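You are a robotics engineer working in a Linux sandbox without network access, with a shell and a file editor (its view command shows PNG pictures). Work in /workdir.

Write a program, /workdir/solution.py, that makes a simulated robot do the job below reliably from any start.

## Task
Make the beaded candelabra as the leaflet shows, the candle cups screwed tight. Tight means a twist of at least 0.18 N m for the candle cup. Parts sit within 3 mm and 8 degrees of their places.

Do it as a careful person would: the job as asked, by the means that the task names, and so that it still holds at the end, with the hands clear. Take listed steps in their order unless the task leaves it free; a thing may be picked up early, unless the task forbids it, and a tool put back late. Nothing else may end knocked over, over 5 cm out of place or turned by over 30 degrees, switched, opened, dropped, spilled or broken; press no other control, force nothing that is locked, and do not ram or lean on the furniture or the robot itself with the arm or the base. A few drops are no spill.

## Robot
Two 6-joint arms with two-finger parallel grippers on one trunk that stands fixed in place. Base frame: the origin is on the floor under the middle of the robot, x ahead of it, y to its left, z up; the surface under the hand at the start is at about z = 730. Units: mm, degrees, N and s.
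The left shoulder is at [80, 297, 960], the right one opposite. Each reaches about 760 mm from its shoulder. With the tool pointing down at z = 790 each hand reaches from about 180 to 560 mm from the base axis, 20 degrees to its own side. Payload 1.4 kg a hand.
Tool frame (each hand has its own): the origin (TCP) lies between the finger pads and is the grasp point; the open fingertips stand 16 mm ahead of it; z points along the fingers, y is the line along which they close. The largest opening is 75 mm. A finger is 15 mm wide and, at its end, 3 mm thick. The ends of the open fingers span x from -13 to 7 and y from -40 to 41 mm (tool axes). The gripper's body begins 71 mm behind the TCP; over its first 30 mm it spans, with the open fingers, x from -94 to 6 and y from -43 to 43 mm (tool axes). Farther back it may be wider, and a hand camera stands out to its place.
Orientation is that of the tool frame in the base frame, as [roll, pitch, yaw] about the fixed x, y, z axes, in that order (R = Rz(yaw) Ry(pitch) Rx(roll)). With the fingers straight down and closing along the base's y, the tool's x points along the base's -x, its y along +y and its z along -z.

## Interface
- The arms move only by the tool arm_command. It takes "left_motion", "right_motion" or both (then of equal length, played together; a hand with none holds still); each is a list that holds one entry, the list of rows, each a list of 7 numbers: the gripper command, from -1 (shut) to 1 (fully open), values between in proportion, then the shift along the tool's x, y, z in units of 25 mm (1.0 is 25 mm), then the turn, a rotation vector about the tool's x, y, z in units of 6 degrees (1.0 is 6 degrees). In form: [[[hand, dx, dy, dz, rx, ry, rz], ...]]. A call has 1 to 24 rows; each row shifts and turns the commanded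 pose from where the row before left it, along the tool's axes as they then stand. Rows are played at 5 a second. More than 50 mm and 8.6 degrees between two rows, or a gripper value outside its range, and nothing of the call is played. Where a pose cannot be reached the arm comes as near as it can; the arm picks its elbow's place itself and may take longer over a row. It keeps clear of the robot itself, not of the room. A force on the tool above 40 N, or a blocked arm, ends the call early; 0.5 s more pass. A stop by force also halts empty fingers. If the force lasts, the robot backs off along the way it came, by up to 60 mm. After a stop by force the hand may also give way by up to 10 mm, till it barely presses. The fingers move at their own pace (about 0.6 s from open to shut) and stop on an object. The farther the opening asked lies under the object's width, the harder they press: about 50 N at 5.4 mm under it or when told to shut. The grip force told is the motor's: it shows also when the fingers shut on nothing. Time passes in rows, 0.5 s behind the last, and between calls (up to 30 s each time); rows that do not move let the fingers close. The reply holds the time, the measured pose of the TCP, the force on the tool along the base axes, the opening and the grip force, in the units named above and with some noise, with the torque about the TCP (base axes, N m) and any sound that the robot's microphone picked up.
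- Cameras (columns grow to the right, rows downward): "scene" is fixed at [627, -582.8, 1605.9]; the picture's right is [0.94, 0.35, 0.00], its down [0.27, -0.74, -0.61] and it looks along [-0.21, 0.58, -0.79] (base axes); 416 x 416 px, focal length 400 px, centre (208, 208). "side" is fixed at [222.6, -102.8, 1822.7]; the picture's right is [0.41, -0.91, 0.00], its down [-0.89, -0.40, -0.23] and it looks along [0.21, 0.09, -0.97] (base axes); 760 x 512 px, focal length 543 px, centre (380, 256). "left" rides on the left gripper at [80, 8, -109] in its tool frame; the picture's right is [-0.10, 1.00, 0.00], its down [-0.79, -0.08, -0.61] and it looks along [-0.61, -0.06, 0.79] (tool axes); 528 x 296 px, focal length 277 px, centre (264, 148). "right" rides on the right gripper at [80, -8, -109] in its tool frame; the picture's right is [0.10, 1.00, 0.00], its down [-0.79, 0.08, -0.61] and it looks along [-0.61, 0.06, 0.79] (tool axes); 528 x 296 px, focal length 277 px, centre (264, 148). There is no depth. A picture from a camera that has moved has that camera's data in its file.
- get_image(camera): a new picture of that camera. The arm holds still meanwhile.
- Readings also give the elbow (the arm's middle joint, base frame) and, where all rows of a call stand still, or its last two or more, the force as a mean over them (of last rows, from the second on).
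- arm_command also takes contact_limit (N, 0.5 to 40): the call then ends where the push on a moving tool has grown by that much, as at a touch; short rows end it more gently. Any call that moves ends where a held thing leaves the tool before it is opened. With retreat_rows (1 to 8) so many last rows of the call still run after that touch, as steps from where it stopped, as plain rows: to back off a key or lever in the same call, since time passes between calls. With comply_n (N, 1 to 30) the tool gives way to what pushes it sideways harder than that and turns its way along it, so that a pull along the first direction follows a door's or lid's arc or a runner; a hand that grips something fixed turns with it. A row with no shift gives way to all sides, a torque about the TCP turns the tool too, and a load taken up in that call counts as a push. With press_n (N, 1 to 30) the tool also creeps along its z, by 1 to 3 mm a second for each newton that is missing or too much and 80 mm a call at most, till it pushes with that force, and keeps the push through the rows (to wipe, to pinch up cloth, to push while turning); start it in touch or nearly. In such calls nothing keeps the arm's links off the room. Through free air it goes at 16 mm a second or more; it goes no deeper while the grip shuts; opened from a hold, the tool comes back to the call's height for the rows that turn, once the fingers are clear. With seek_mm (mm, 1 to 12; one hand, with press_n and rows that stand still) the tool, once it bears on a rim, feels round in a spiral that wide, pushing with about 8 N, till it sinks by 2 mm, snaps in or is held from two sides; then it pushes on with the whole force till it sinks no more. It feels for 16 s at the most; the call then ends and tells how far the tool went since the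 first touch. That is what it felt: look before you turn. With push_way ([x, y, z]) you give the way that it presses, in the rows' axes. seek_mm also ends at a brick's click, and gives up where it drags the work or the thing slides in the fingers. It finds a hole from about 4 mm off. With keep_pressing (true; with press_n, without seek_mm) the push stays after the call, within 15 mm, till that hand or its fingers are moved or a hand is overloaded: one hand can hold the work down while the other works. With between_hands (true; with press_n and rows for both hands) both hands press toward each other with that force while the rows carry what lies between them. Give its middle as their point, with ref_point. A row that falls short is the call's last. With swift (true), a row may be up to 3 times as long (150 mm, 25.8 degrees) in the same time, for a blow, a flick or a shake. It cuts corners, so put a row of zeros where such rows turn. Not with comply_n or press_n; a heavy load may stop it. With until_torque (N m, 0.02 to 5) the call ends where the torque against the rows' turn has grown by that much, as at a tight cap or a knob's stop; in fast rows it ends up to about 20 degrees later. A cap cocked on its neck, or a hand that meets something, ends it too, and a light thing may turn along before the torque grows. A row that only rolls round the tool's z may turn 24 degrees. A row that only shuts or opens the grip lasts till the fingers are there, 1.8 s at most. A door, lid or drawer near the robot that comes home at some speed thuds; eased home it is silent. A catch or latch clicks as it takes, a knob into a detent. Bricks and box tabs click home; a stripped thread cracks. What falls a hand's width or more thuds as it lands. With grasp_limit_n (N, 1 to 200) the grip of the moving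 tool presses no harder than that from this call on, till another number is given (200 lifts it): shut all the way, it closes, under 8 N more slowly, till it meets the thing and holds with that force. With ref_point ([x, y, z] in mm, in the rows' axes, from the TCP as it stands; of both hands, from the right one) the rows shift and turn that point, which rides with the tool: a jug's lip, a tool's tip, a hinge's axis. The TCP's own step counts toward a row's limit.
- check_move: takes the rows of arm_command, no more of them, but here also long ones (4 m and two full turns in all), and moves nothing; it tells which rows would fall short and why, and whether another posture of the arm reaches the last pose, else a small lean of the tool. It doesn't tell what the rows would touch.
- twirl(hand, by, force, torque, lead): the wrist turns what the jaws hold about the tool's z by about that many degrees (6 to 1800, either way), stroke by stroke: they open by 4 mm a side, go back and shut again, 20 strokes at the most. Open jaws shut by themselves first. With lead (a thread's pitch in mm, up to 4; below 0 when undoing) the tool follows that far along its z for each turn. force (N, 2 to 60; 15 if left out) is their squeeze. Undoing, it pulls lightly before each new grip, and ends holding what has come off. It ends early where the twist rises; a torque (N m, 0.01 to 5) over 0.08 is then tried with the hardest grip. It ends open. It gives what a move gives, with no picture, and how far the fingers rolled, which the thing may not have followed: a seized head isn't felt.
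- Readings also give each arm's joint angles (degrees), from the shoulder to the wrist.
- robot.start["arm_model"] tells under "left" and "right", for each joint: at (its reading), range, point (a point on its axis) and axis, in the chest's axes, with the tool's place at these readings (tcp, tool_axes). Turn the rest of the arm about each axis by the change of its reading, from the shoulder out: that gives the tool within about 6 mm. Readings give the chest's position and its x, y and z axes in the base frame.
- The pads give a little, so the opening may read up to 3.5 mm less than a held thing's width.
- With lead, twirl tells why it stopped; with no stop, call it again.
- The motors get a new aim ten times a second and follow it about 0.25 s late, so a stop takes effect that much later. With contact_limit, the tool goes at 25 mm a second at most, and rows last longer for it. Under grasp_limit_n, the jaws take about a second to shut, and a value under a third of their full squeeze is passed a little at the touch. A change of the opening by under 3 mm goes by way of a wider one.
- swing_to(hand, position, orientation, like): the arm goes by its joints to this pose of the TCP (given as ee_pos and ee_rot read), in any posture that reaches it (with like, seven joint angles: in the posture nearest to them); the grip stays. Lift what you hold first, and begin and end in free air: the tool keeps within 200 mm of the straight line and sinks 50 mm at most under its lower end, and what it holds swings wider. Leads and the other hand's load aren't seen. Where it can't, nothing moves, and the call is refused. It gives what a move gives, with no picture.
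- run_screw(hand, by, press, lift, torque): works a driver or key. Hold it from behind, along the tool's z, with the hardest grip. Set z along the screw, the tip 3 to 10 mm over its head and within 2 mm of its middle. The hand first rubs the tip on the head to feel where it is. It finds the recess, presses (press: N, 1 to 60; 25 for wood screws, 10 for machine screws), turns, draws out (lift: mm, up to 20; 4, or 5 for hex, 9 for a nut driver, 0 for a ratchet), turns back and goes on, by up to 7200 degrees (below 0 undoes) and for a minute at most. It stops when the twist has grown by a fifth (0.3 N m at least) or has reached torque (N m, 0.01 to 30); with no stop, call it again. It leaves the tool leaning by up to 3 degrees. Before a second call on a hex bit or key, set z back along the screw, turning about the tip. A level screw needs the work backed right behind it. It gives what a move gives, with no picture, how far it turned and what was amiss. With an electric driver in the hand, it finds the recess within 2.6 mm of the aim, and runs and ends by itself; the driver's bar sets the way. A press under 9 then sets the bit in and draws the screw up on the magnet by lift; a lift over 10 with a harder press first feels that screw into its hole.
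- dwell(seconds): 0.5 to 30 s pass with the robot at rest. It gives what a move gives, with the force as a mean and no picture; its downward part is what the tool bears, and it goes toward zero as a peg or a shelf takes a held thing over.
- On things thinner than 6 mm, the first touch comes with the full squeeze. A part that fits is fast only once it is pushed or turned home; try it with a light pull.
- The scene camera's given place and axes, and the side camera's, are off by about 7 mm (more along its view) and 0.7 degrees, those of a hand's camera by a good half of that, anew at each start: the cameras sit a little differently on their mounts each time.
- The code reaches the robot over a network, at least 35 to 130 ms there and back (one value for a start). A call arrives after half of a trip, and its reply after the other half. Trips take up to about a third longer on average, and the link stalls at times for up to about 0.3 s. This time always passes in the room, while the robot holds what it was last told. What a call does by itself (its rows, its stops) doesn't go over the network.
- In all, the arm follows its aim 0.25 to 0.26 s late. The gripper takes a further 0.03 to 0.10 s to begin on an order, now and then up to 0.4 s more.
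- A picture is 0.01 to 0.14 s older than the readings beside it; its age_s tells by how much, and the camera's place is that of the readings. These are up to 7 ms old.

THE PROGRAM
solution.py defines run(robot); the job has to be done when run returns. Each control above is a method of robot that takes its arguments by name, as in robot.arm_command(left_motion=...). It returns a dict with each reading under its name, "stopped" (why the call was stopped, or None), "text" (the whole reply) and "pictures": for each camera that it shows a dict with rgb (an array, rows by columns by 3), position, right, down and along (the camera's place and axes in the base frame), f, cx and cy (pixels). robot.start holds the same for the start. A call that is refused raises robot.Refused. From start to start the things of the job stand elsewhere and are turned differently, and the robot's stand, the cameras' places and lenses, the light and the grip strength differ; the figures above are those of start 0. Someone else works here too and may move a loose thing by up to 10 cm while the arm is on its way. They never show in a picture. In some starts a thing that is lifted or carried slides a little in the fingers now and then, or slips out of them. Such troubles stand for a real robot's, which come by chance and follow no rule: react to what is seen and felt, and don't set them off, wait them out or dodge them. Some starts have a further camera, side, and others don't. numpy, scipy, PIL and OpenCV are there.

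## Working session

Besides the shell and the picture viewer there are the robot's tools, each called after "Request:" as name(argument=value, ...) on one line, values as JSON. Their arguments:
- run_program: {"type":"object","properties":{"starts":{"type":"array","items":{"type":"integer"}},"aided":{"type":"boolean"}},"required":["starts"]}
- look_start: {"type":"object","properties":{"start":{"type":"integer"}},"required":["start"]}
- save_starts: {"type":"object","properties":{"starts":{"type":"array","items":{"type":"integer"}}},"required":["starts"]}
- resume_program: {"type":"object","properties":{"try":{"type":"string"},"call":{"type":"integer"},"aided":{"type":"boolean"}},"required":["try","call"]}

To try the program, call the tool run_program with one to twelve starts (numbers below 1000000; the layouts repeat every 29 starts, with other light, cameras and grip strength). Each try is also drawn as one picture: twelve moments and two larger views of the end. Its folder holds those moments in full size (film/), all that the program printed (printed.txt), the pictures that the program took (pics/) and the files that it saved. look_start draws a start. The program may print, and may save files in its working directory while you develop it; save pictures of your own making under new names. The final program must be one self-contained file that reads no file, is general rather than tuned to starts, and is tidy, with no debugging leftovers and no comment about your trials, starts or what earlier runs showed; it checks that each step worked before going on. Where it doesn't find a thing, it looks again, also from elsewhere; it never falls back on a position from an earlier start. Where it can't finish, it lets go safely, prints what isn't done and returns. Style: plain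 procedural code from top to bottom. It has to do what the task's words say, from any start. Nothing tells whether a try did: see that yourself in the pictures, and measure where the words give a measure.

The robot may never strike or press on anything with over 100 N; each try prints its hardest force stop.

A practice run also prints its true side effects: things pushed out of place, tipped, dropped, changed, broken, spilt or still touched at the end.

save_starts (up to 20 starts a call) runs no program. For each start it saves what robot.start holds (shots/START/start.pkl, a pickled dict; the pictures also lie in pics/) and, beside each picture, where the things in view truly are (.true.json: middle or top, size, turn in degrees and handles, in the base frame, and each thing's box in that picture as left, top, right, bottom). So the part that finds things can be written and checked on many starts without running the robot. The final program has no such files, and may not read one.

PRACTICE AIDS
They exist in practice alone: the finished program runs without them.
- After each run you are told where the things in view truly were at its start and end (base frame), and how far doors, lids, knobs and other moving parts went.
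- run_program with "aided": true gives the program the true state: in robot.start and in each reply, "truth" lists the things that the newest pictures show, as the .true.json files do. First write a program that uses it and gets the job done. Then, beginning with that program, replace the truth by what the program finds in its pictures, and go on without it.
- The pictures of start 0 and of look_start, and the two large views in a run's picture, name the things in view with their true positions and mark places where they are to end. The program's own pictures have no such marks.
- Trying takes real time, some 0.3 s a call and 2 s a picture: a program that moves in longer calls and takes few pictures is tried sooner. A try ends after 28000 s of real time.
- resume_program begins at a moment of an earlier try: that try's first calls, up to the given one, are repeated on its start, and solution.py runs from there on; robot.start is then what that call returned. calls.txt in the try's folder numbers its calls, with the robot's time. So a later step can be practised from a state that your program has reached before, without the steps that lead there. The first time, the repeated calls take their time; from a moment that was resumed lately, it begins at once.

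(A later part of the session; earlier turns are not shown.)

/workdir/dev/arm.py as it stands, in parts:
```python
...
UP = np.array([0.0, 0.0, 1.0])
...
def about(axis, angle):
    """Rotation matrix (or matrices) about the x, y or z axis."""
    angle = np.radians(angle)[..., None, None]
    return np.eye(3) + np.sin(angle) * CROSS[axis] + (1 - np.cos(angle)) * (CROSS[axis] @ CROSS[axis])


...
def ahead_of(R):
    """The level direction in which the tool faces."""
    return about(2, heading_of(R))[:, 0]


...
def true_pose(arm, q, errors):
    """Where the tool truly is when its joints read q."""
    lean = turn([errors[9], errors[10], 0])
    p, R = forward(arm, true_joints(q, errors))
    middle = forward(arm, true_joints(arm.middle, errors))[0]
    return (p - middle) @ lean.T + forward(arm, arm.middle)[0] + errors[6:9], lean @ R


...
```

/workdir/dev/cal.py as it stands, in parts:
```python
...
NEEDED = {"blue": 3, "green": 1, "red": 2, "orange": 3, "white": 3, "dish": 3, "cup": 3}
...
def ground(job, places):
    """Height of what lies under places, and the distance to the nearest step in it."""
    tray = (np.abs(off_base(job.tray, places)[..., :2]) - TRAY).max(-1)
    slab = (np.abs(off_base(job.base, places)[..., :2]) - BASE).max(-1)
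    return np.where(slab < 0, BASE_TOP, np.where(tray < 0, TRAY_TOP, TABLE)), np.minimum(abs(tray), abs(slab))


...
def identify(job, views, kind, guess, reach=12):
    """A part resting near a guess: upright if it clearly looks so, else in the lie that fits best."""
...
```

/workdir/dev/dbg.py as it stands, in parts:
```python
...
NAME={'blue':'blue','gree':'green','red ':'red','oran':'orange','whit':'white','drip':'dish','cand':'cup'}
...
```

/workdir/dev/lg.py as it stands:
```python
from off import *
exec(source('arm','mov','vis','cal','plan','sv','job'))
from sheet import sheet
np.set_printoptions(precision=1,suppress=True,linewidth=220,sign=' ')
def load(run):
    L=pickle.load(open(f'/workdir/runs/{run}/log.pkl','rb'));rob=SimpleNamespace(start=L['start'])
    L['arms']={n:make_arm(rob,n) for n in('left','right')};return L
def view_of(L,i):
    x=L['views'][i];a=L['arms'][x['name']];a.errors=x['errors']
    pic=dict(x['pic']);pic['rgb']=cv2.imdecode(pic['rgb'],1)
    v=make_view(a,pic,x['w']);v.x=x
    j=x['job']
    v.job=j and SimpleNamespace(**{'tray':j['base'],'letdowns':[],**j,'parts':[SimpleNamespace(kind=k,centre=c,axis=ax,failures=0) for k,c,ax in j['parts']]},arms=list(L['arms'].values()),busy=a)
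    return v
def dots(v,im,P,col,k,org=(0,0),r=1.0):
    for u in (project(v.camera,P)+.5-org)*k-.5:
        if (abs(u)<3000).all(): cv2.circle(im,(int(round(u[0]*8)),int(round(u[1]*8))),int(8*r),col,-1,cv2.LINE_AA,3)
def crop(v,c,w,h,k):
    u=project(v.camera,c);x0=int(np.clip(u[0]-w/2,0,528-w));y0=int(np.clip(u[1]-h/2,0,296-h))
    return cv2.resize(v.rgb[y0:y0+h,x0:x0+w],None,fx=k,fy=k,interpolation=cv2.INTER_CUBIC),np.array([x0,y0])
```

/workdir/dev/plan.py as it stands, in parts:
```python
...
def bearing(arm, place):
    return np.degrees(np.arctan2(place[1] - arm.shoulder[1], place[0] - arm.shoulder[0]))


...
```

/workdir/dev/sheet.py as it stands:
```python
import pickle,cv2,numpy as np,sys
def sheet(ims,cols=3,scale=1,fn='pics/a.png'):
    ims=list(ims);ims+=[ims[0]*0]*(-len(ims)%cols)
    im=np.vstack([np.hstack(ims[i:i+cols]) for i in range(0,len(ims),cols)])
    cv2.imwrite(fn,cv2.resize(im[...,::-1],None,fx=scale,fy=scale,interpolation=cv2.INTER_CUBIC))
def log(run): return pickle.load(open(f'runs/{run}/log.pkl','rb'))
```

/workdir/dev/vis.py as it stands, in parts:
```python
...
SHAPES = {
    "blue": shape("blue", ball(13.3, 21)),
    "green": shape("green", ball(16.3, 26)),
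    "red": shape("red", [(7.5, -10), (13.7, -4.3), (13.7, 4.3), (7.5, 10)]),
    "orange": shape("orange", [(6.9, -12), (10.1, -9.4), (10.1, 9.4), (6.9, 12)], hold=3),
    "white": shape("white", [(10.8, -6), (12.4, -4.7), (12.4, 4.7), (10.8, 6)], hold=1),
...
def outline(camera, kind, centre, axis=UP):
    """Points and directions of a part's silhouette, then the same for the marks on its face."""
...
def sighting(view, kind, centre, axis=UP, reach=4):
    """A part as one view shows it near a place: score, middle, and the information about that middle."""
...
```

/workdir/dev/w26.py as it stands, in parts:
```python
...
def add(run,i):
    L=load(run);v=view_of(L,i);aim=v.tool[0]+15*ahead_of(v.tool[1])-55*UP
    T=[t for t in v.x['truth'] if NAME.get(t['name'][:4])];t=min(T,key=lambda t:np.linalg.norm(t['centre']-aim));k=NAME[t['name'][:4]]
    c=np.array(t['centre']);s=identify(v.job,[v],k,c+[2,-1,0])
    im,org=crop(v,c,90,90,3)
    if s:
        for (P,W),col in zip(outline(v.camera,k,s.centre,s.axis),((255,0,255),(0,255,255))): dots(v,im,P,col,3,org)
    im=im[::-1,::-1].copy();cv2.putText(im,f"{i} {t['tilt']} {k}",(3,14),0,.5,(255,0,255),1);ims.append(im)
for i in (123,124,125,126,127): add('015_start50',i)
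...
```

```bash
cd /workdir; cat > dev/w32.py <<'E'
from lg import *
import re
for run in sys.argv[1:]:
    L=load(run);R=re.findall(r"RAKE \('(\w+)', '(\w+)', array\(\[(.*?)\]\).*?\((\d+), (-?\d+), (-?\d+)\)",open(f'runs/{run}/out.txt').read())
    V=[x for x in L['views'] if x['job']];k=-1;print(run)
    for n in L['arms']:
        X=[x for x in V if x['name']==n]
        if X: L['arms'][n].errors=X[-1]['errors']
    for c in L['calls']:
        if c['who']=='shut_jaws<rake': k+=1;print(R[k])
        if k>1: break
        if c['who'].startswith(('rake<','steer<rake')):
            a=L['arms'][c['name']];cen=np.array(R[k][2].split(','),float);H=about(2,bearing(a,cen));o=[]
            for q in (c['goal'],c['q']):
                p,Rm=true_pose(a,q,a.errors);toe=[0.5, 0, 15.5] - np.clip(3 * Rm[2], -1, 1) * [5.5, 2.5, 0];o.append((p+Rm@toe-cen-SHAPES[R[k][1]].half*UP)@H)
            print('  ',c['who'][:5],*o,f"e{c['q'][2]:.0f}",np.array(c['F']),c['w'],(c['stop'] or '')[:30])
E
python3 dev/w32.py 020_start3 020_start6 020_start55; grep -h "RAKE\|look v" runs/020_start{35,16,45,34,50,40,51,55}/out.txt | sed 's/array//g; s/np.float64//g' | grep -A2 "RAKE " | grep "RAKE" | cut -c1-200 | sed "s/\[('rake.*\] err/err/"
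```

```text
020_start3
('right', 'orange', ' 793.4, -198.6,  742. ', '66', '90', '-4')
   rake< [ 4.3  0.7  4.8] [ 4.5  0.2  5.8] e37 [-2.8  0.8  1.6] 0.0 
   steer [ 4.   1.3  3.8] [ 4.6  0.2  6. ] e37 [-2.7 -0.5  1.4] 0.0 
   rake< [ 3.7  1.9 -7.2] [ 4.4  1.2 -3.8] e36 [-3.6  0.2  2.2] 0.0 
   rake< [-16.4   1.5  -7.2] [-16.6   1.1  -9.7] e52 [ 4.5 -0.2 -0.8] 0.0 
   rake< [-35.6   1.   -7.2] [-36.2   0.8  -8.9] e63 [ 4.3  1.5 -2.3] 0.0 
   rake< [-36.1   0.9  32.8] [-35.8   0.4  32.8] e67 [ 4.9  0.  -3.3] 0.0 
('right', 'orange', ' 794.7, -198.1,  741.9', '66', '90', '-4')
   rake< [ 4.   2.   4.8] [ 3.9  2.1  6.9] e37 [-4.5 -0.4  1.3] 0.0 
   steer [ 4.1  2.   2.7] [ 4.6  1.8  4.5] e36 [-3.9  0.1  0.9] 0.0 
   rake< [ 3.5  2.2 -7.2] [ 5.   1.9 -2.8] e34 [ 5.9  0.2 -1.9] 0.0 
   rake< [-17.5   2.3  -7.2] [-17.9   1.6  -9.5] e51 [ 4.6  0.  -1.1] 0.0 
   rake< [-35.6   2.5  -7.2] [-36.5   2.1  -9. ] e62 [ 3.6  0.6 -2.5] 0.0 
   rake< [-36.5   2.1  32.8] [-36.2   1.7  32.2] e67 [ 2.8 -0.3 -0.8] 0.0 
('right', 'orange', ' 795.1, -198.4,  741.9', '66', '90', '-4')
020_start6
('left', 'dish', ' 754.9,  299. ,  734.9', '58', '50', '6')
   rake< [-6.2 -0.6  7.6] [-6.2 -1.   8.4] e51 [-2.9  0.4  1.6] 0.0 
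   steer [-6.2 -0.3  6.7] [-6.1 -0.8  7.4] e51 [-2.2 -0.2  1.4] 0.0 
   rake< [-6.3 -0.2 -4.4] [-5.9 -1.2 -4.5] e50 [-5.9  0.5  2.6] 0.0 
   rake< [-26.6   0.4  -4.4] [-23.9  -0.7  -2.3] e62 [ 6.5  0.1 -1.3] 0.0 
   rake< [-48.8   0.4  -4.4] [-45.1   0.6  -1.1] e73 [ 2.2  0.2 -0.6] 0.0 
   rake< [-45.3   0.7  35.6] [-44.6   0.2  34.9] e73 [ 3.   0.5 -1.2] 0.0 
('right', 'blue', ' 730.2, -281.3,  740.5', '46', '0', '-4')
   rake< [ 4.   0.1  4.1] [ 5.4  0.3  5.6] e49 [-4.1  0.5  0.4] 0.0 
   steer [ 2.8 -0.1  2.7] [ 1.2 -0.2 -0.2] e50 [ 2.5  0.1 -0.3] 0.0 
   rake< [ 5.6  0.2 -7.9] [ 6.4 -0.7 -5.4] e48 [-7.1 -0.6  2.4] 0.0 
   rake< [-16.7   1.   -7.9] [-14.2  -0.2  -4.3] e62 [ 4.2  1.4 -0.2] 0.0 
   rake< [-38.2   1.3  -7.9] [-40.7   0.6  -9.3] e73 [ 3.7  0.5 -1.5] 0.0 
   rake< [-40.6   0.6  32.1] [-41.8  -0.1  31.6] e73 [ 0.4  0.1 -0.9] 0.0 
020_start55
('left', 'orange', ' 691.7,  508.7,  741.9', '50', '0', '-4')
   rake< [ 4.9 -2.8  5.6] [ 5.7 -2.4  7.5] e41 [-2.4 -0.8  0.5] 0.0 
   steer [ 4.1 -3.2  3.8] [ 5.5 -2.3  6.3] e41 [-1.7 -0.7  1.4] 0.0 
   rake< [ 3.6 -3.7 -6.4] [ 4.6 -3.2 -2.8] e42 [ 2.  -0.1  2. ] 0.0 
   rake< [-16.1  -3.2  -6.4] [-12.   -3.4  -2.2] e56 [ 4.3  1.6 -0.2] 0.0 
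   rake< [-38.9  -2.4  -6.4] [-39.   -2.6  -7.8] e69 [ 5.3  2.2 -1.7] 0.0 
   rake< [-38.9  -2.6  33.6] [-38.   -2.3  32.6] e68 [ 1.9  0.1 -0.3] 0.0 
  54.6 #56 RAKE ('left', 'dish', ([ 754.6,  300.4,  734.9]), ([ 0.,  0.,  1.]), (54, 50, 6), (14.6), 'err [ 0.6  2.4 -0.1] tilt 0')
  82.1 #71 RAKED err [ 0.8  2.   0.1] tilt 0
  82.1 #71 RAKE ('right', 'blue', ([ 731.4, -281.1,  740.5]), ([ 0.,  0.,  1.]), (46, 0, -4), (10.4), 'err [ 1.4 -0.1  0.5] tilt 0')
 104.2 #87 RAKED err [ 1.5  1.1  0.2] tilt 52
  56.1 #56 RAKE ('left', 'orange', ([ 763.9,  302.2,  741.9]), ([ 0.,  0.,  1.]), (50, -50, -4), (11.9), 'err [-1.1  0.2 -0.1] tilt 0')
  81.7 #71 RAKED err [-0.4 -1.  -0.2] tilt 0
 106.0 #88 RAKE ('right', 'white', ([ 737.2, -246.9,  736. ]), ([ 0.,  0.,  1.]), (50, 50, -4), (11.4), 'err [-0.8  0.1  0. ] tilt 0')
 131.3 #105 RAKED err [-0.4  0.2  0. ] tilt 0
  58.0 #56 RAKE ('left', 'orange', ([ 762.5,  303.1,  741.9]), ([ 0.,  0.,  1.]), (50, -50, -4), (11.9), 'err [-1.5  0.1 -0.1] tilt 0')
  85.5 #71 RAKED err [-0.3 -0.7 -0.2] tilt 0
 110.5 #88 RAKE ('right', 'white', ([ 738.4, -247. ,  736. ]), ([ 0.,  0.,  1.]), (50, 50, -4), (11.4), 'err [ 0.4 -1.   0. ] tilt 0')
 135.9 #105 RAKED err [ 0.9 -0.4 -0.1] tilt 0
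  58.1 #56 RAKE ('left', 'white', ([ 743.1,  209.6,  736. ]), ([ 0.,  0.,  1.]), (54, -50, -4), (11.6), 'err [ 0.1 -0.4  0. ] tilt 0')
  85.4 #71 RAKED err [ 0.8 -1.1  0.1] tilt 0
  57.2 #56 RAKE None
 102.1 #74 RAKE None
 120.0 #84 RAKE None
 121.8 #86 RAKE None
 147.9 #95 RAKE None
 168.6 #105 RAKE None
 190.6 #115 RAKE None
 206.7 #122 RAKE None
 222.7 #131 RAKE None
  54.0 #56 RAKE ('left', 'orange', ([ 691.7,  508.7,  741.9]), ([ 0.,  0.,  1.]), (50, 0, -4), (10.3), 'err [-0.3  1.7 -0.1] tilt 0')
  81.0 #71 RAKED err [ 0.9  2.2  0.1] tilt 90
```

```bash
cd /workdir; for s in 35 16 45 34 55; do grep -B1 "RAKED" runs/020_start$s/out.txt | grep SEARCHED | sed 's/array//g; s/np.float64//g' | cut -c1-150; done; python3 dev/w32.py 020_start16; ls runs/020_start3/film | head -20
```

```text
  82.1 #71 SEARCHED [ 754.6  300.4  734.9] {} [('dish', ([ 720.8,  303. ,  735.1]), ([ 0.,  0.,  1.]), 1.03)]
 104.2 #87 SEARCHED [ 731.4 -281.1  740.5] {} [('blue', ([ 719.5, -283.9,  743.2]), ([-0.8, -0.1,  0.6]), 1.2)]
  81.7 #71 SEARCHED [ 763.9  302.2  741.9] {} [('orange', ([ 764.6,  301. ,  741.8]), ([ 0.,  0.,  1.]), 1.13)]
 131.3 #105 SEARCHED [ 737.2 -246.9  736. ] {} [('white', ([ 705.6, -247.8,  736. ]), ([ 0.,  0.,  1.]), 0.96)]
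  85.5 #71 SEARCHED [ 762.5  303.1  741.9] {} [('orange', ([ 763.7,  302.3,  741.8]), ([ 0.,  0.,  1.]), 1.13)]
 135.9 #105 SEARCHED [ 738.4 -247.   736. ] {} [('white', ([ 705.9, -247.4,  735.9]), ([ 0.,  0.,  1.]), 1.03)]
  85.4 #71 SEARCHED [ 743.1  209.6  736. ] {} [('white', ([ 710.8,  211.9,  736.1]), ([ 0.,  0.,  1.]), 0.98)]
  81.0 #71 SEARCHED [ 691.7  508.7  741.9] {} [('orange', ([ 674.9,  498.2,  740.1]), ([ 0.9,  0.5,  0. ]), 1.06)]
020_start16
('left', 'orange', ' 763.9,  302.2,  741.9', '50', '-50', '-4')
   rake< [ 4.5 -2.   4.3] [ 5.7 -1.7  6.2] e40 [-2.1  1.1 -0.7] 0.0 
   steer [ 3.4 -2.3  2.5] [ 2.5 -2.1  0.2] e41 [ 3.1  0.1 -0.7] 0.0 
   rake< [ 4.1 -2.2 -0.9] [ 5.5 -1.7  1.4] e40 [ 3.9  0.6 -1. ] 0.0 
   rake< [ 4.8 -2.  15.7] [ 4.2 -1.6 13.8] e41 [ 4.6  0.2 -1.2] 0.0 
('right', 'white', ' 737.2, -246.9,  736. ', '50', '50', '-4')
   rake< [ 5.6  0.8  2.8] [ 7.   0.7  4.9] e48 [-5.7 -0.7  0.1] 0.0 
   steer [ 4.2  0.9  0.6] [ 5.1  0.9  1.4] e48 [ 0.1 -0.5  0.3] 0.0 
   rake< [ 4.6  0.9 -9.2] [ 6.9  1.1 -4.3] e48 [-2.7 -0.6  1.3] 0.0 
   rake< [-16.7   0.7  -9.2] [-11.    0.6  -4.5] e61 [ 1.2  0.3  0.4] 0.0 
   rake< [-39.8   0.8  -9.2] [-33.6   1.   -3.9] e73 [ 2.9  1.   0.4] 0.0 
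   rake< [-33.9   1.   30.8] [-33.5   1.4  30. ] e71 [-1.1  0.4 -0.6] 0.0 
00_0s.png
01_16s.png
02_35s.png
03_55s.png
04_76s.png
05_97s.png
06_109s.png
07_129s.png
08_155s.png
09_188s.png
10_223s.png
11_253s.png
```

```bash
cd /workdir; for s in 50 55; do echo "=== $s"; tail -n +4 runs/020_start$s/out.txt | grep -v "PUT\| base v\|NEXT\|RAKE None" | sed 's/array//g; s/np.float64//g' | cut -c1-200 | head -42; done
```

```text
=== 50
  57.2 #56 PLAN blue () right [684.8 -30.3 749.3] h17 t47 lift 2 cost 6.1 onto None
  69.2 #58  look v26 1.16 moved [-0.4 -0.  -2.5] axis [ 0.  0.  1.] err [-2.6  1.7 -2.2] tilt 0
  75.5 #61  close v27 True [ 2.   0.4 -2.7] err [-0.7  2.5 -3.3] tilt 0 elbow 29
  83.0 #64  take [ 1.2 -0.   9.9] w 26.0 [(26.9, 4.9), (26.0, 51.1)]
  83.0 #65  held v28 0.99 [-1.3  0.6  9.3] lean [ 1.9  0.8] err [ 0.7  5.3 -2.7] tilt 1
  95.9 #70  held v29 0.91 [-1.8  0.2 10.4] lean [ 1.8  2.8] err [ 1.1  3.5 -1.3] tilt 0
 102.1 #74 PLAN white () left [ 664.9   24.9  745.1] h-18 t47 lift 0 cost 2.2 onto None
 110.6 #78  look v30 0.80 moved [-1.7  1.5 -1.2] axis [ 0.  0.  1.] err [-4.8  2.4 -1.1] tilt 0
 113.9 #81  close v31 True [ 0.3 -0.2  0.4] err [-4.8  2.4 -1.1] tilt 0 elbow 42
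 120.0 #84  take None [(0.0, 0.0)]
 120.0 #84 PLAN white () left [ 663.2   26.4  743.9] h-42 t47 lift 0 cost 5.6 onto None
 121.8 #86  look v32 0.81 moved [ 7.   0.9  1.4] axis [ 0.  0.  1.] err [-8.8  6.3  0.3] tilt 0
 121.8 #86  take None [(0.0, 0.0)]
 121.8 #86 PLAN white () left [ 670.2   27.3  745.3] h-42 t47 lift 0 cost 5.9 onto None
 123.8 #88  look v33 0.77 moved [ 2.7  0.6 -0.8] axis [ 0.  0.  1.] err [-6.   6.9 -0.5] tilt 0
 134.1 #91  close v34 True [-1.3  0.2  1.6] err [-5.6  8.   1.6] tilt 0 elbow 19
 147.9 #95  take None [(0.1, 0.1)]
 147.9 #95 PLAN white () left [ 673.4   29.   746.6] h-12 t47 lift 0 cost 9.6 onto None
 149.9 #97  look v35 0.91 moved [ 0.  -6.6 -2. ] axis [ 0.  0.  1.] err [-5.6  1.3 -0.4] tilt 0
 157.9 #101  close v36 True [ 0.1 -0.8  3. ] err [-5.6  1.3 -0.4] tilt 0 elbow 27
 168.6 #105  take None [(0.0, 0.1)]
 168.6 #105 PLAN white () left [ 673.4   22.3  744.6] h-18 t47 lift 0 cost 12.0 onto None
 170.2 #107  look v37 0.80 moved [ 4.   2.1  0.7] axis [ 0.  0.  1.] err [-6.7  1.5  0.3] tilt 0
 179.0 #111  close v38 True [-0.2  0.3  0. ] err [-6.7  1.5  0.3] tilt 0 elbow 24
 190.6 #115  take None [(0.0, 34.0)]
 190.6 #115 PLAN white () left [ 677.3   24.5  745.3] h-18 t47 lift 0 cost 17.5 onto None
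 191.9 #117  look v39 0.85 moved [ 1.6 -2.2  0.3] axis [ 0.  0.  1.] err [-8.  -0.8  0.6] tilt 0
 199.5 #119  close v39 False [-3.4 -0.6  9.5] err [-8.  -0.8  0.6] tilt 0 elbow 26
 206.7 #122  take None []
 206.7 #122 PLAN white () left [ 679.    22.2  745.6] h-48 t53 lift 0 cost 21.3 onto None
 208.7 #124  look v40 0.70 moved [ 3.8  2.5 -1.7] axis [ 0.  0.  1.] err [-4.3  1.7 -1.1] tilt 0
 219.2 #129  close v41 False [ 8.7 -1.  15.4] err [-4.3  1.7 -1.1] tilt 0 elbow 36
 222.7 #131  take None []
 222.7 #131 PLAN white () left [ 682.7   24.7  743.9] h-48 t53 lift 2 cost 24.6 onto None
 224.7 #133  look v42 0.75 moved [-0.1  1.4 -0.4] axis [ 0.  0.  1.] err [-4.4  3.1 -1.5] tilt 0
 237.8 #138  close v43 False [ 2.  -5.1  5.9] err [-4.4  3.1 -1.5] tilt 0 elbow 31
 244.9 #141  take None []
 256.6 #150 REGAIN [577.  -4.   0.] [-3.3 -0.5 -0.2]
 256.6 #150 OFF [-3.3 -0.5 -0.2]
=== 55
  54.0 #56 PLAN orange () left [ 691.7  508.7  741.9] h18 t47 lift 0 cost 1.0 onto None
  54.0 #56 RAKE ('left', 'orange', ([ 691.7,  508.7,  741.9]), ([ 0.,  0.,  1.]), (50, 0, -4), (10.3), 'err [-0.3  1.7 -0.1] tilt 0')
  65.5 #59  look v26 1.13 moved [ 1.7 -2.4 -0.4] axis [ 0.  0.  1.] err [ 1.5 -0.7 -0.5] tilt 0
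  81.0 #71 SEARCHED [ 691.7  508.7  741.9] {} [('orange', ([ 674.9,  498.2,  740.1]), ([ 0.9,  0.5,  0. ]), 1.06)]
  81.0 #71 RAKED [('rake<', ([ 4.3,  1.6, -0.2])), ('rake<', ([ 5.3,  2.2, -1.7])), ('rake<', ([ 1.9,  0.1, -0.3]))] err [ 0.9  2.2  0.1] tilt 90
  81.0 #71 PLAN cup () left [ 687.7  105.8  756.9] h7 t50 lift 0 cost 2.8 onto None
  88.6 #74  look v30 1.08 moved [ -2.1 -15.1  -0.6] axis [ 0.  0.  1.] 
  88.6 #74  take None []
  88.6 #74 PLAN cup () left [ 685.6   90.7  756.3] h-0 t47 lift 0 cost 3.2 onto None
  90.7 #76  look v31 None
  97.4 #83 SEARCHED [ 685.6   90.7  756.3] {} [('cup', ([ 677.2,   28.9,  756.6]), ([ 0.,  0.,  1.]), 0.98)]
  97.4 #83  take None []
  97.4 #83 PLAN cup () left [ 677.2   28.9  756.6] h-36 t50 lift 0 cost 2.9 onto None
 107.4 #86  look v35 1.09 moved [ 0.8 -1.7 -1.4] axis [ 0.  0.  1.] 
 120.8 #90  close v36 False [-1.8  0.7  3.2]  elbow 24
 132.2 #93  take None []
 132.2 #93 PLAN cup () right [ 682.5   26.   755.1] h28 t53 lift 0 cost 9.5 onto None
 148.4 #98  look v37 0.97 moved [-6.6  3.4 -1.6] axis [ 0.  0.  1.] 
 148.4 #98  take None []
 148.4 #98 PLAN cup () left [ 676.    29.4  753.5] h-12 t50 lift 0 cost 5.1 onto None
 158.8 #102  look v38 1.07 moved [ 0.2 -1.4  3.6] axis [ 0.  0.  1.] 
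 165.2 #105  close v39 True [-3.3  0.2 -2.1]  elbow 26
 173.3 #108  take [ 10.8   0.   12.8] w 26.1 [(27.1, 9.3), (26.1, 48.0)]
 173.3 #109  held v40 0.77 [  8.5   0.2  12.7] lean [-2.   0.6] 
 178.2 #112  held v41 0.84 [ 7.2 -0.1 15.5] lean [ 1.6 -1.2] 
 184.3 #116 PLAN red () right [659.6 -35.7 748.8] h24 t43 lift 0 cost 0.7 onto None
 192.1 #120  look v42 1.11 moved [-0.3 -0.7 -3. ] axis [ 0.  0.  1.] err [-0.8  0.5 -3.2] tilt 0
 195.6 #123  close v43 True [ 1.4 -0.4 -1. ] err [ 0.3  1.2 -4.4] tilt 0 elbow 52
 199.8 #126  take [ 1.4  0.   8.3] w 26.4 [(27.1, 6.4), (26.4, 48.0)]
 199.8 #127  held v44 0.85 [ 1.3  0.2  8.7] lean [-0.1 -0.7] err [ 0.1  1.  -2.4] tilt 0
 203.6 #130  held v45 0.81 [ 1.1  0.3  8.3] lean [-0.5 -1.6] err [-1.2  0.8  1.2] tilt 0
 209.7 #134 PLAN orange () left [ 674.9  498.2  740.1] h30 t43 lift 0 cost 1.6 onto None
 216.8 #138  look v46 1.18 moved [ 2.9 -1.8 -0.2] axis [ 0.9  0.5  0. ] err [ 3.9  0.4 -0.2] tilt 90
 223.7 #141  close v47 True [-2.3  0.9  1.8] err [ 5.7  1.   0.2] tilt 90 elbow 27
 232.1 #144  take [ 6.6 -0.  10.4] w 20.5 [(21.1, 7.0), (20.5, 46.9)]
 232.1 #145  held v48 0.89 [ 2.  -0.2  9. ] lean [ 49.7  24.5] err [-3.3 -4.4 -0.4] tilt 91
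 238.8 #149  held v49 1.00 [ 0.6 -0.4 10.4] lean [ 0.8 -3.6] err [-3.7 -2.5  6.7] tilt 16
 242.6 #151   stop sink<put_down stopped in row 7 (left hand): the force on the tool changed by as much as was asked; the comman p [ 333.8   76.2  757.5] F [1.1, 0.0, -0.3] w 20.5
 255.4 #162 REGAIN [ 577.  146.    0.] [-4.1  0.2 -0.1]
 255.4 #162 OFF [-4.1  0.2 -0.1]
```

```bash
cd /workdir; cat > dev/w33.py <<'E'
from lg import *
ims=[]
def add(run,i,k):
    L=load(run);v=view_of(L,i);aim=v.tool[0]+15*ahead_of(v.tool[1])-30*UP
    T=[t for t in v.x['truth'] if NAME.get(t['name'][:4])==k];t=min(T,key=lambda t:np.linalg.norm(t['centre']-aim))
    c=np.array(t['centre']);s=identify(v.job,[v],k,c+[-3,1,0])
    im,org=crop(v,c,130,90,3)
    if s:
        for (P,W),col in zip(outline(v.camera,k,s.sightings[0].centre,s.axis),((255,0,255),(0,255,255))): dots(v,im,P[::2],col,3,org)
        print(i,s.score,s.centre-c,s.sightings[0].centre-c,np.linalg.eigvalsh(s.sightings[0].information),v.camera[0]-c,v.q)
    im=im[::-1,::-1].copy();cv2.putText(im,f"{i} {t['tilt']} {k}",(3,14),0,.5,(255,0,255),1);ims.append(im)
for a in sys.argv[2:]:
    run,idx=a.split(':')
    for i in idx.split(','): add(run,int(i),sys.argv[1])
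sheet(ims,3,1)
E
python3 dev/w33.py white 020_start50:30,31,35,36,37,38
```

```text
30 0.7982254173905612 [-7.   3.3 -0.1] [-6.   2.9 -0.7] [  0.3  18.6  52.5] [-144.3   55.9   66.9] [-25.9  66.9  52.2  16.5   6.3  -4.1]
31 0.5017359520544521 [-22.8  -3.3  -0.2] [-14.3  -7.7  -2.6] [  0.1   5.4  17.3] [-130.6   52.6   30. ] [-25.6  75.7  43.   16.8   6.2  -4.1]
35 0.9135350613346576 [-5.6  0.8 -0.1] [-3.2  0.1 -1.6] [  0.3  25.7  50. ] [-150.4   47.    67.4] [-26.3  70.3  45.1  20.7  11.4  -9. ]
36 0.4162431299991478 [-7.1 -2.  -0.3] [-0.7 -3.7 -2.3] [  0.1  11.3  34.9] [-135.6   37.2   30.2] [-26.6  83.9  25.8  26.3  11.6  -9.2]
37 0.8019043394967216 [-4.8  1.1 -0.1] [-3.   0.5 -1.1] [  0.3  23.7  45. ] [-151.3   52.9   64.9] [-25.9  70.2  45.9  19.1   6.9  -4.4]
38 0.43679905081784276 [ 1.6 -0.8  0. ] [ 0.9 -0.6  0.3] [  0.2  17.   29.9] [-133.4   49.4   30.5] [-25.4  83.3  27.3  24.7   6.6  -4.1]
```

View /workdir/pics/a.png

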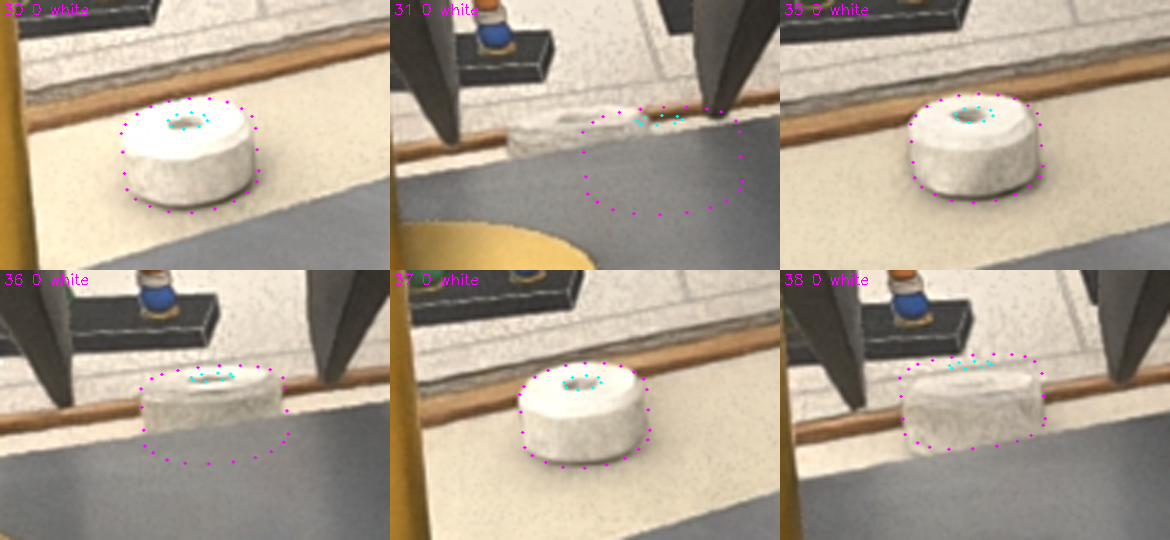

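```bash
cd /workdir; cat > dev/w34.py <<'E'
from lg import *
import glob
from multiprocessing import Pool
def one(run):
    L=load(run);o=[]
    for i,x in enumerate(L['views']):
        if not x['who'].startswith(('look_closely<take','close_in')) or not x['truth']: continue
        v=view_of(L,i);aim=v.tool[0]+(15*ahead_of(v.tool[1])-50*UP if x['who'][0]=='l' else -10*UP)
        T=[t for t in x['truth'] if NAME.get(t['name'][:4])];t=min(T,key=lambda t:np.linalg.norm(t['centre']-aim))
        k=NAME[t['name'][:4]];c=np.array(t['centre'],float)
        if np.linalg.norm(c-aim)>25 or t['tilt']>2: continue
        c[2]=ground(v.job,c)[0]+SHAPES[k].half
        if abs(c[2]-t['centre'][2])>1.1: continue
        s=sighting(v,k,c,reach=7)
        if not s or s.score<.7: continue
        los=(c-v.camera[0])/np.linalg.norm(c-v.camera[0]);side=np.cross(UP,los);side/=np.linalg.norm(side);up=np.cross(los,side);d=s.centre-c
        o.append(dict(run=run,i=i,k=k,who=x['who'][0],arm=x['name'],q=v.q,r=np.hypot(*(c-v.arm.shoulder)[:2]),e=np.array([d@los,d@side,d@up]),pixel=s.pixel,c=c,errors=x['errors']))
    return o
R=sum(Pool(2).map(one,[f.split('/')[1] for r in('012','014','015','020') for f in sorted(glob.glob(f'runs/{r}_start*/log.pkl'))]),[])
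pickle.dump(R,open('dev/looks.pkl','wb'))
for arm in('left','right'):
  for who in 'lc':
    for a,b in((0,400),(400,480),(480,560),(560,620),(620,660),(660,800)):
        e=np.array([r['e'] for r in R if r['arm']==arm and r['who']==who and a<r['r']<=b])
        if len(e): print(arm,who,a,b,len(e),'mean',e.mean(0),'sd',e.std(0))
for k in NEEDED:
    for who in 'lc':
        e=np.array([r['e'] for r in R if r['k']==k and r['who']==who])
        if len(e): print(k,who,len(e),e.mean(0),e.std(0))
E
python3 dev/w34.py
```

```text
left l 0 400 55 mean [ 1.  -0.4  0.5] sd [ 2.2  0.9  0.8]
left l 400 480 52 mean [ 0.3 -0.2 -0.4] sd [ 2.1  1.1  0.8]
left l 480 560 36 mean [ 1.3 -0.6 -1.3] sd [ 1.9  1.3  1. ]
left l 560 620 43 mean [ 2.1 -0.6 -1.7] sd [ 2.6  1.5  1.1]
left l 620 660 22 mean [ 1.9 -1.1 -1.3] sd [ 2.4  1.4  1.6]
left l 660 800 36 mean [ 0.5  0.  -2.5] sd [ 3.9  2.   1.6]
left c 0 400 34 mean [ 0.6 -0.8  0.3] sd [ 1.5  0.9  0.7]
left c 400 480 21 mean [ 0.4 -1.  -0.3] sd [ 1.6  1.1  0.9]
left c 480 560 16 mean [ 1.  -1.5 -1.3] sd [ 1.5  1.4  1.1]
left c 560 620 21 mean [ 1.7 -1.6 -1.8] sd [ 2.4  1.8  1.1]
left c 620 660 10 mean [ 2.5 -1.7 -1.1] sd [ 2.1  1.6  1.3]
left c 660 800 7 mean [ 1.  -1.9 -1.5] sd [ 1.8  2.3  2.6]
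right l 0 400 32 mean [ 1.8  0.3 -0.3] sd [ 2.4  0.9  0.6]
right l 400 480 38 mean [ 1.   0.5 -0.7] sd [ 2.1  1.   0.9]
right l 480 560 57 mean [ 2.1  0.7 -0.9] sd [ 2.4  1.   0.8]
right l 560 620 35 mean [ 2.5  0.9 -1.9] sd [ 2.5  1.3  1.3]
right l 620 660 13 mean [ 3.4  1.  -2.1] sd [ 2.8  0.9  1. ]
right l 660 800 15 mean [ 2.8  0.8 -2.3] sd [ 1.9  1.4  2.4]
right c 0 400 17 mean [ 1.8  0.3 -0.2] sd [ 1.6  1.   1. ]
right c 400 480 17 mean [ 1.3  0.3 -0.9] sd [ 1.4  1.2  0.9]
right c 480 560 19 mean [ 1.9  1.2 -1. ] sd [ 2.3  1.3  1.1]
right c 560 620 15 mean [ 2.7  0.8 -2. ] sd [ 1.9  1.   1.5]
right c 620 660 9 mean [ 2.5  1.5 -2.6] sd [ 2.9  1.1  1. ]
right c 660 800 5 mean [ 2.3  0.9 -3.3] sd [ 1.7  1.5  1.6]
blue l 93 [ 1.7 -0.1 -0.6] [ 1.3  1.2  1.4]
blue c 52 [ 1.5 -0.6 -0.6] [ 1.3  1.4  1.4]
green l 28 [ 1.4  0.7 -0.9] [ 2.   1.1  1.4]
green c 11 [ 1.1  0.3 -1.2] [ 1.5  1.4  1.2]
red l 45 [ 1.6  0.5 -1. ] [ 2.   1.5  1.1]
red c 21 [ 2.7 -0.3 -1. ] [ 2.   1.9  1.4]
orange l 67 [-0.3 -0.4 -0.6] [ 2.   1.6  1.3]
orange c 33 [ 0.3 -0.9 -1.1] [ 1.4  1.8  1.5]
white l 111 [ 3.   0.3 -1.5] [ 3.3  1.3  1.4]
white c 32 [ 3.2  0.3 -1.2] [ 2.4  1.7  1.3]
dish l 70 [-0.1 -0.2 -1. ] [ 1.6  1.4  1.5]
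dish c 34 [ 0.  -0.4 -0.6] [ 1.7  1.5  1.5]
cup l 20 [ 4.  -0.1 -2.2] [ 1.3  1.1  1.4]
cup c 8 [ 2.  -0.6 -2.6] [ 0.8  2.1  1.9]
```

```bash
cd /workdir; ls; ls dev; wc -l dev/{arm,mov,vis,cal,plan,sv,job}.py
```

```text
dev
pics
runs
shots
solution.py
start0
arm.py
bases.pkl
bases.py
build.sh
cal.py
cal0.py
cal1.py
cal2.py
cal3.py
cal4.py
cal_old.py
colstat.py
common.py
crops.py
dbg.py
e1.py
e2.py
e3.py
errs.pkl
far.py
fing.py
geo.py
geo2.py
job.py
kin.py
known.py
lg.py
lib0.py
looks.pkl
mk.py
mov.py
mx.py
off.py
old
plan.py
pnp0.py
reach.py
refit.py
rep.py
rp.py
sheet.py
show.py
sv.py
t1.py
t2.py
t3.py
t4.py
t5.py
t6.py
t7.py
t8.py
v1.py
v2.py
v3.py
v4.py
v5.py
v6.py
vis.py
vis0.py
vis_old.py
w1.py
w10.py
w11.py
w12.py
w13.py
w14.py
w15.py
w16.py
w17.py
w18.py
w19.py
w2.py
w20.py
w21.py
w22.py
w23.py
w24.py
w25.py
w26.py
w27.py
w28.py
w29.py
w3.py
w30.py
w31.py
w32.py
w33.py
w34.py
w4.py
w5.py
w6.py
w7.py
w8.py
w9.py
x1.py
x2.py
x3.py
x4.py
x5.py
xlib.py
  150 dev/arm.py
  122 dev/mov.py
  321 dev/vis.py
  317 dev/cal.py
  313 dev/plan.py
  186 dev/sv.py
  415 dev/job.py
 1824 total
```

```bash
cd /workdir; cat dev/arm.py dev/mov.py
```

```text
import itertools
from types import SimpleNamespace

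import cv2
import numpy as np
from scipy.optimize import least_squares
from scipy.spatial.transform import Rotation

UP = np.array([0.0, 0.0, 1.0])
CROSS = np.array([np.cross(np.eye(3), axis) for axis in np.eye(3)])

# ---------------------------------------------------------------- arm model

FLANGE = np.array([[0.0, 0, 1], [0, 1, 0], [-1, 0, 0]])
WRIST_TO_TCP = np.array([44.0, 0, 166.3])
# Expected size of each error of an arm: joint zeros, place and lean of its foot,
# joint gains, sag, and the place and turn of its camera.
SPREAD = np.array([0.7, 0.7, 0.8, 4, 2.5, 3] + [1.5] * 3 + [0.5] * 2 + [0.4] * 6 + [0.8] * 3 + [4] * 3 + [0.4] * 3)
USUAL = np.array([0, 0.3, 0.3] + [0] * 7 + [-0.55] + [0] * 4 + [-0.2, 0] + [0.2, 0.05, 0.38] + [0] * 6)
LIMITS = np.array([(-100, 100), (-20, 110), (20, 156), (-80, 84), (-80, 80), (-114, 114)])
STRAIGHT_ELBOW = np.degrees(np.arctan2(60, 245))


def turn(vector):
    """Rotation matrix (or matrices) of a rotation vector in degrees."""
    return Rotation.from_rotvec(vector, degrees=True).as_matrix()


def about(axis, angle):
    """Rotation matrix (or matrices) about the x, y or z axis."""
    angle = np.radians(angle)[..., None, None]
    return np.eye(3) + np.sin(angle) * CROSS[axis] + (1 - np.cos(angle)) * (CROSS[axis] @ CROSS[axis])


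def angle_of(R):
    return Rotation.from_matrix(R).as_rotvec(degrees=True)


def attitude(heading, tilt):
    """Tool axes with level jaws, the fingers leaning from straight down toward heading."""
    return about(2, heading) @ about(1, -tilt) @ np.diag([-1.0, 1, -1])


def heading_of(R):
    return np.degrees(np.arctan2(-R[0, 1], R[1, 1]))


def ahead_of(R):
    """The level direction in which the tool faces."""
    return about(2, heading_of(R))[:, 0]


def forward(arm, q):
    """Nominal pose of the TCP for joint angles q (one set or many)."""
    q = np.moveaxis(q, -1, 0)
    R = about(2, q[0])
    p = arm.shoulder + R @ [20, 0, 0]
    for angle, link in ((q[1], [0, 0, 264]), (q[2] - 90, [245, 0, 60]), (q[3], [74, 0, 0])):
        R = R @ about(1, angle)
        p = p + R @ link
    R = R @ about(2, q[4]) @ about(0, q[5]) @ FLANGE
    return p + R @ WRIST_TO_TCP, R


def inverse(arm, p, R):
    """Nominal joint angles for a pose; a pose too far away gives the stretched arm."""
    w = p - arm.shoulder - R @ WRIST_TO_TCP
    swing = np.arctan2(w[1], w[0])
    M = about(2, -np.degrees(swing)) @ R
    yaw, pitch = np.arcsin(M[1, 2]), np.arctan2(-M[2, 2], M[0, 2])
    N = (about(1, np.degrees(pitch)) @ about(2, np.degrees(yaw))).T @ M
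    u, v = np.hypot(w[0], w[1]) - 20 - 74 * np.cos(pitch), w[2] + 74 * np.sin(pitch)
    upper, fore = 264, np.hypot(245, 60)
    bend = np.arccos(np.clip((u * u + v * v - upper ** 2 - fore ** 2) / (2 * upper * fore), -1, 1))
    lift = np.arctan2(u, v) - np.arctan2(fore * np.sin(bend), upper + fore * np.cos(bend))
    elbow = bend + np.radians(STRAIGHT_ELBOW)
    return np.degrees([swing, lift, elbow, pitch - lift - elbow + np.pi / 2, yaw, np.arctan2(N[1, 0], -N[2, 0])])


def true_joints(q, errors):
    level = np.radians(np.cumsum(q[..., 1:4], -1) - [0, 90, 90])
    hand = np.cos(level[..., 2])
    fore = np.cos(level[..., 1] - 0.24) + 0.3 * hand
    q = q + errors[:6] + errors[11:17] * (q - [0, 25, 85, 50, 0, 0]) / 50
    q[..., 1:4] += errors[17:20] * np.stack([np.sin(level[..., 0]) + 0.7 * fore - 1, fore - 1, hand - 0.3], -1)
    return q


def true_pose(arm, q, errors):
    """Where the tool truly is when its joints read q."""
    lean = turn([errors[9], errors[10], 0])
    p, R = forward(arm, true_joints(q, errors))
    middle = forward(arm, true_joints(arm.middle, errors))[0]
    return (p - middle) @ lean.T + forward(arm, arm.middle)[0] + errors[6:9], lean @ R


def camera_pose(arm, q, errors):
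    p, R = true_pose(arm, q, errors)
    return p + R @ (arm.mount[0] + errors[20:23]), R @ arm.mount[1] @ turn(errors[23:26])


def within_limits(q, margin=0):
    return bool(np.all(np.abs(q - LIMITS.mean(1)) < np.ptp(LIMITS, axis=1) / 2 - margin))


def joints_for(arm, p, R, margin=0):
    """Joint readings at which the tool truly has this pose, or None if it is out of reach."""
    q = inverse(arm, p, R)
    if not within_limits(q, -3):
        return None
    for _ in range(8):
        reached = true_pose(arm, q, arm.errors)
        if np.linalg.norm(reached[0] - p) < 0.1 and np.abs(reached[1] - R).max() < 0.001:
            return q if within_limits(q, margin) and within_limits(true_joints(q, arm.errors), margin) else None
        goal = forward(arm, q)
        q = inverse(arm, goal[0] + p - reached[0], R @ reached[1].T @ goal[1])
    return None


def reading(reply, name):
    return (np.array(reply[name + "_ee_pos"]),
            Rotation.from_euler("xyz", reply[name + "_ee_rot"], degrees=True).as_matrix())


def given_camera(picture):
    axes = np.array([picture["right"], picture["down"], picture["along"]]).T
    return np.array(picture["position"]), Rotation.from_matrix(axes).as_matrix()


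def make_arm(robot, name):
    side = 1 if name == "left" else -1
    p, R = reading(robot.start, name)
    place, axes = given_camera(robot.start["pictures"][name])
    arm = SimpleNamespace(robot=robot, name=name, side=side, shoulder=np.array([60.0, 300 * side, 960]),
                          mount=(R.T @ (place - p), R.T @ axes), errors=USUAL,
                          aim=(p, R), grip=1.0, reply=robot.start)
    arm.middle = inverse(arm, np.array([420.0, 280 * side, 850]), attitude(0, 0))
    return arm


def joints_now(arm):
    return inverse(arm, *reading(arm.reply, arm.name))


def pose_now(arm):
    return true_pose(arm, joints_now(arm), arm.errors)


def pose_aimed(arm):
    return true_pose(arm, inverse(arm, *arm.aim), arm.errors)


# ---------------------------------------------------------------- moving

def gap_between(first, last):
    """Shift and turn from one pose to another, in the first one's axes."""
    return first[1].T @ (last[0] - first[0]), angle_of(first[1].T @ last[1])


def steps_between(first, last, count):
    spin = gap_between(first, last)[1]
    return [(first[0] + (last[0] - first[0]) * s, first[1] @ turn(spin * s)) for s in np.arange(1, count + 1) / count]


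def play(arm, poses, **options):
    """Send the hand through nominal poses, as a rule one a row. Tells why it stopped early, else None."""
    steps = [arm.aim]
    for pose in poses:
        shift, spin = np.linalg.norm(gap_between(steps[-1], pose), axis=1)
        steps += steps_between(steps[-1], pose, int(max(shift / 48, spin / 8.4)) + 1)
    for first in range(0, len(steps) - 1, 24):
        path = steps[first:first + 25]
        rows = [[float(value) for value in (arm.grip, *shift / 25, *spin / 6)]
                for shift, spin in map(gap_between, path, path[1:])]
        try:
            arm.reply = arm.robot.arm_command(**{arm.name + "_motion": [rows]}, **options)
        except arm.robot.Refused as refusal:
            return f"refused: {refusal}"
        stop = arm.reply["stopped"] or ("out of reach" if "out of reach" in arm.reply["text"] else None)
        arm.aim = path[-1]
        if stop:
            p, R = reading(arm.reply, arm.name)
            arm.aim = p, (nearest_on(path, p, R)[1] if "on the row's line" in stop else R)
            return stop
    return None


def nearest_on(path, p, R):
    """The pose along a path of poses that lies nearest to the given one."""
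    steps = path[:1] + [step for first, last in zip(path, path[1:]) for step in steps_between(first, last, 20)]
    return min(steps, key=lambda step: np.sum((step[0] - p) ** 2) + 1e4 * np.sum((step[1] - R) ** 2))


def resync(arm):
    """Correct the reckoned aim, which stops leave uncertain: in free air it lies close to the reading."""
    p, R = reading(arm.reply, arm.name)
    shift, spin = gap_between((p, R), arm.aim)
    arm.aim = p + R @ np.clip(shift, -1.5, 1.5), R @ turn(np.clip(spin, -0.7, 0.7))


def paced(arm, first, last):
    """Nominal poses, one a row, on the way from one set of joint readings to another.
    A nearly straight elbow goes slowly, since the hand would swing out of its path."""
    shares = np.linspace(0, 1, 41)
    way = first + shares[:, None] * (last - first)
    p, R = forward(arm, way)
    rows = np.max([np.linalg.norm(np.diff(p, axis=0), axis=1) / 40,
                   np.linalg.norm(angle_of(np.swapaxes(R[:-1], 1, 2) @ R[1:]), axis=1) / 8.3,
                   np.abs(np.diff(480 / np.maximum(way[:, 2] - STRAIGHT_ELBOW, 5)))], axis=0)
    rows = np.append(0, np.cumsum(rows + 1e-6))
    shares = np.interp(np.linspace(0, rows[-1], int(rows[-1]) + 2)[1:], rows, shares)
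    return list(zip(*forward(arm, first + shares[:, None] * (last - first))))


def swing(arm, q):
    """Move by the joints, through free air, to the readings q."""
    halt = play(arm, paced(arm, inverse(arm, *arm.aim), q))
    resync(arm)
    return halt


def follow(arm, poses, **options):
    """Move the tool through true poses, as far as they can be reached."""
    path = [joints_for(arm, p, R, margin=-1) for p, R in poses]
    stops = [inverse(arm, *arm.aim)] + [q for q in path if q is not None]
    halt = play(arm, [pose for a, b in zip(stops, stops[1:]) for pose in paced(arm, a, b)], **options)
    return halt or ("out of reach" if path[-1] is None else None)


def line(arm, p, R=None, pace=20, **options):
    """Move the TCP in a straight line to a true pose."""
    start = pose_aimed(arm)
    goal = p, start[1] if R is None else R
    shift, spin = np.linalg.norm(gap_between(start, goal), axis=1)
    return follow(arm, steps_between(start, goal, int(max(shift / pace, spin / 7)) + 1), **options)


def trailing(arm):
    return pose_aimed(arm)[0] - pose_now(arm)[0]


def steer(arm, point, goal):
    """Move so that a point of the tool frame comes to a goal, allowing for how the arm now trails its aim."""
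    return line(arm, goal - pose_now(arm)[1] @ point + np.clip(trailing(arm), -6, 6))


def sink(arm, depth, force, pace=5):
    """Go straight down, at the most until something pushes back with this force."""
    return line(arm, pose_aimed(arm)[0] - depth * UP, pace=pace, contact_limit=force)


def withdraw(arm, up, back):
    """Draw the hand up and back into free air, or further back where it can't rise."""
    p, R = pose_aimed(arm)
    goals = [p + up * UP - (back + more) * ahead_of(R) for more in (0, 15, 30)] + [p - (back + 20) * ahead_of(R)]
    line(arm, next((goal for goal in goals if joints_for(arm, goal, R) is not None), goals[0]), pace=15)
    resync(arm)


def shut_jaws(arm, force=200):
    arm.grip = -1.0
    play(arm, [arm.aim], grasp_limit_n=force)


def open_jaws(arm, opening):
    arm.grip = opening / 37.5 - 1
    play(arm, [arm.aim] * 2)
    resync(arm)


def width(arm):
    return arm.reply[arm.name + "_width"]
```

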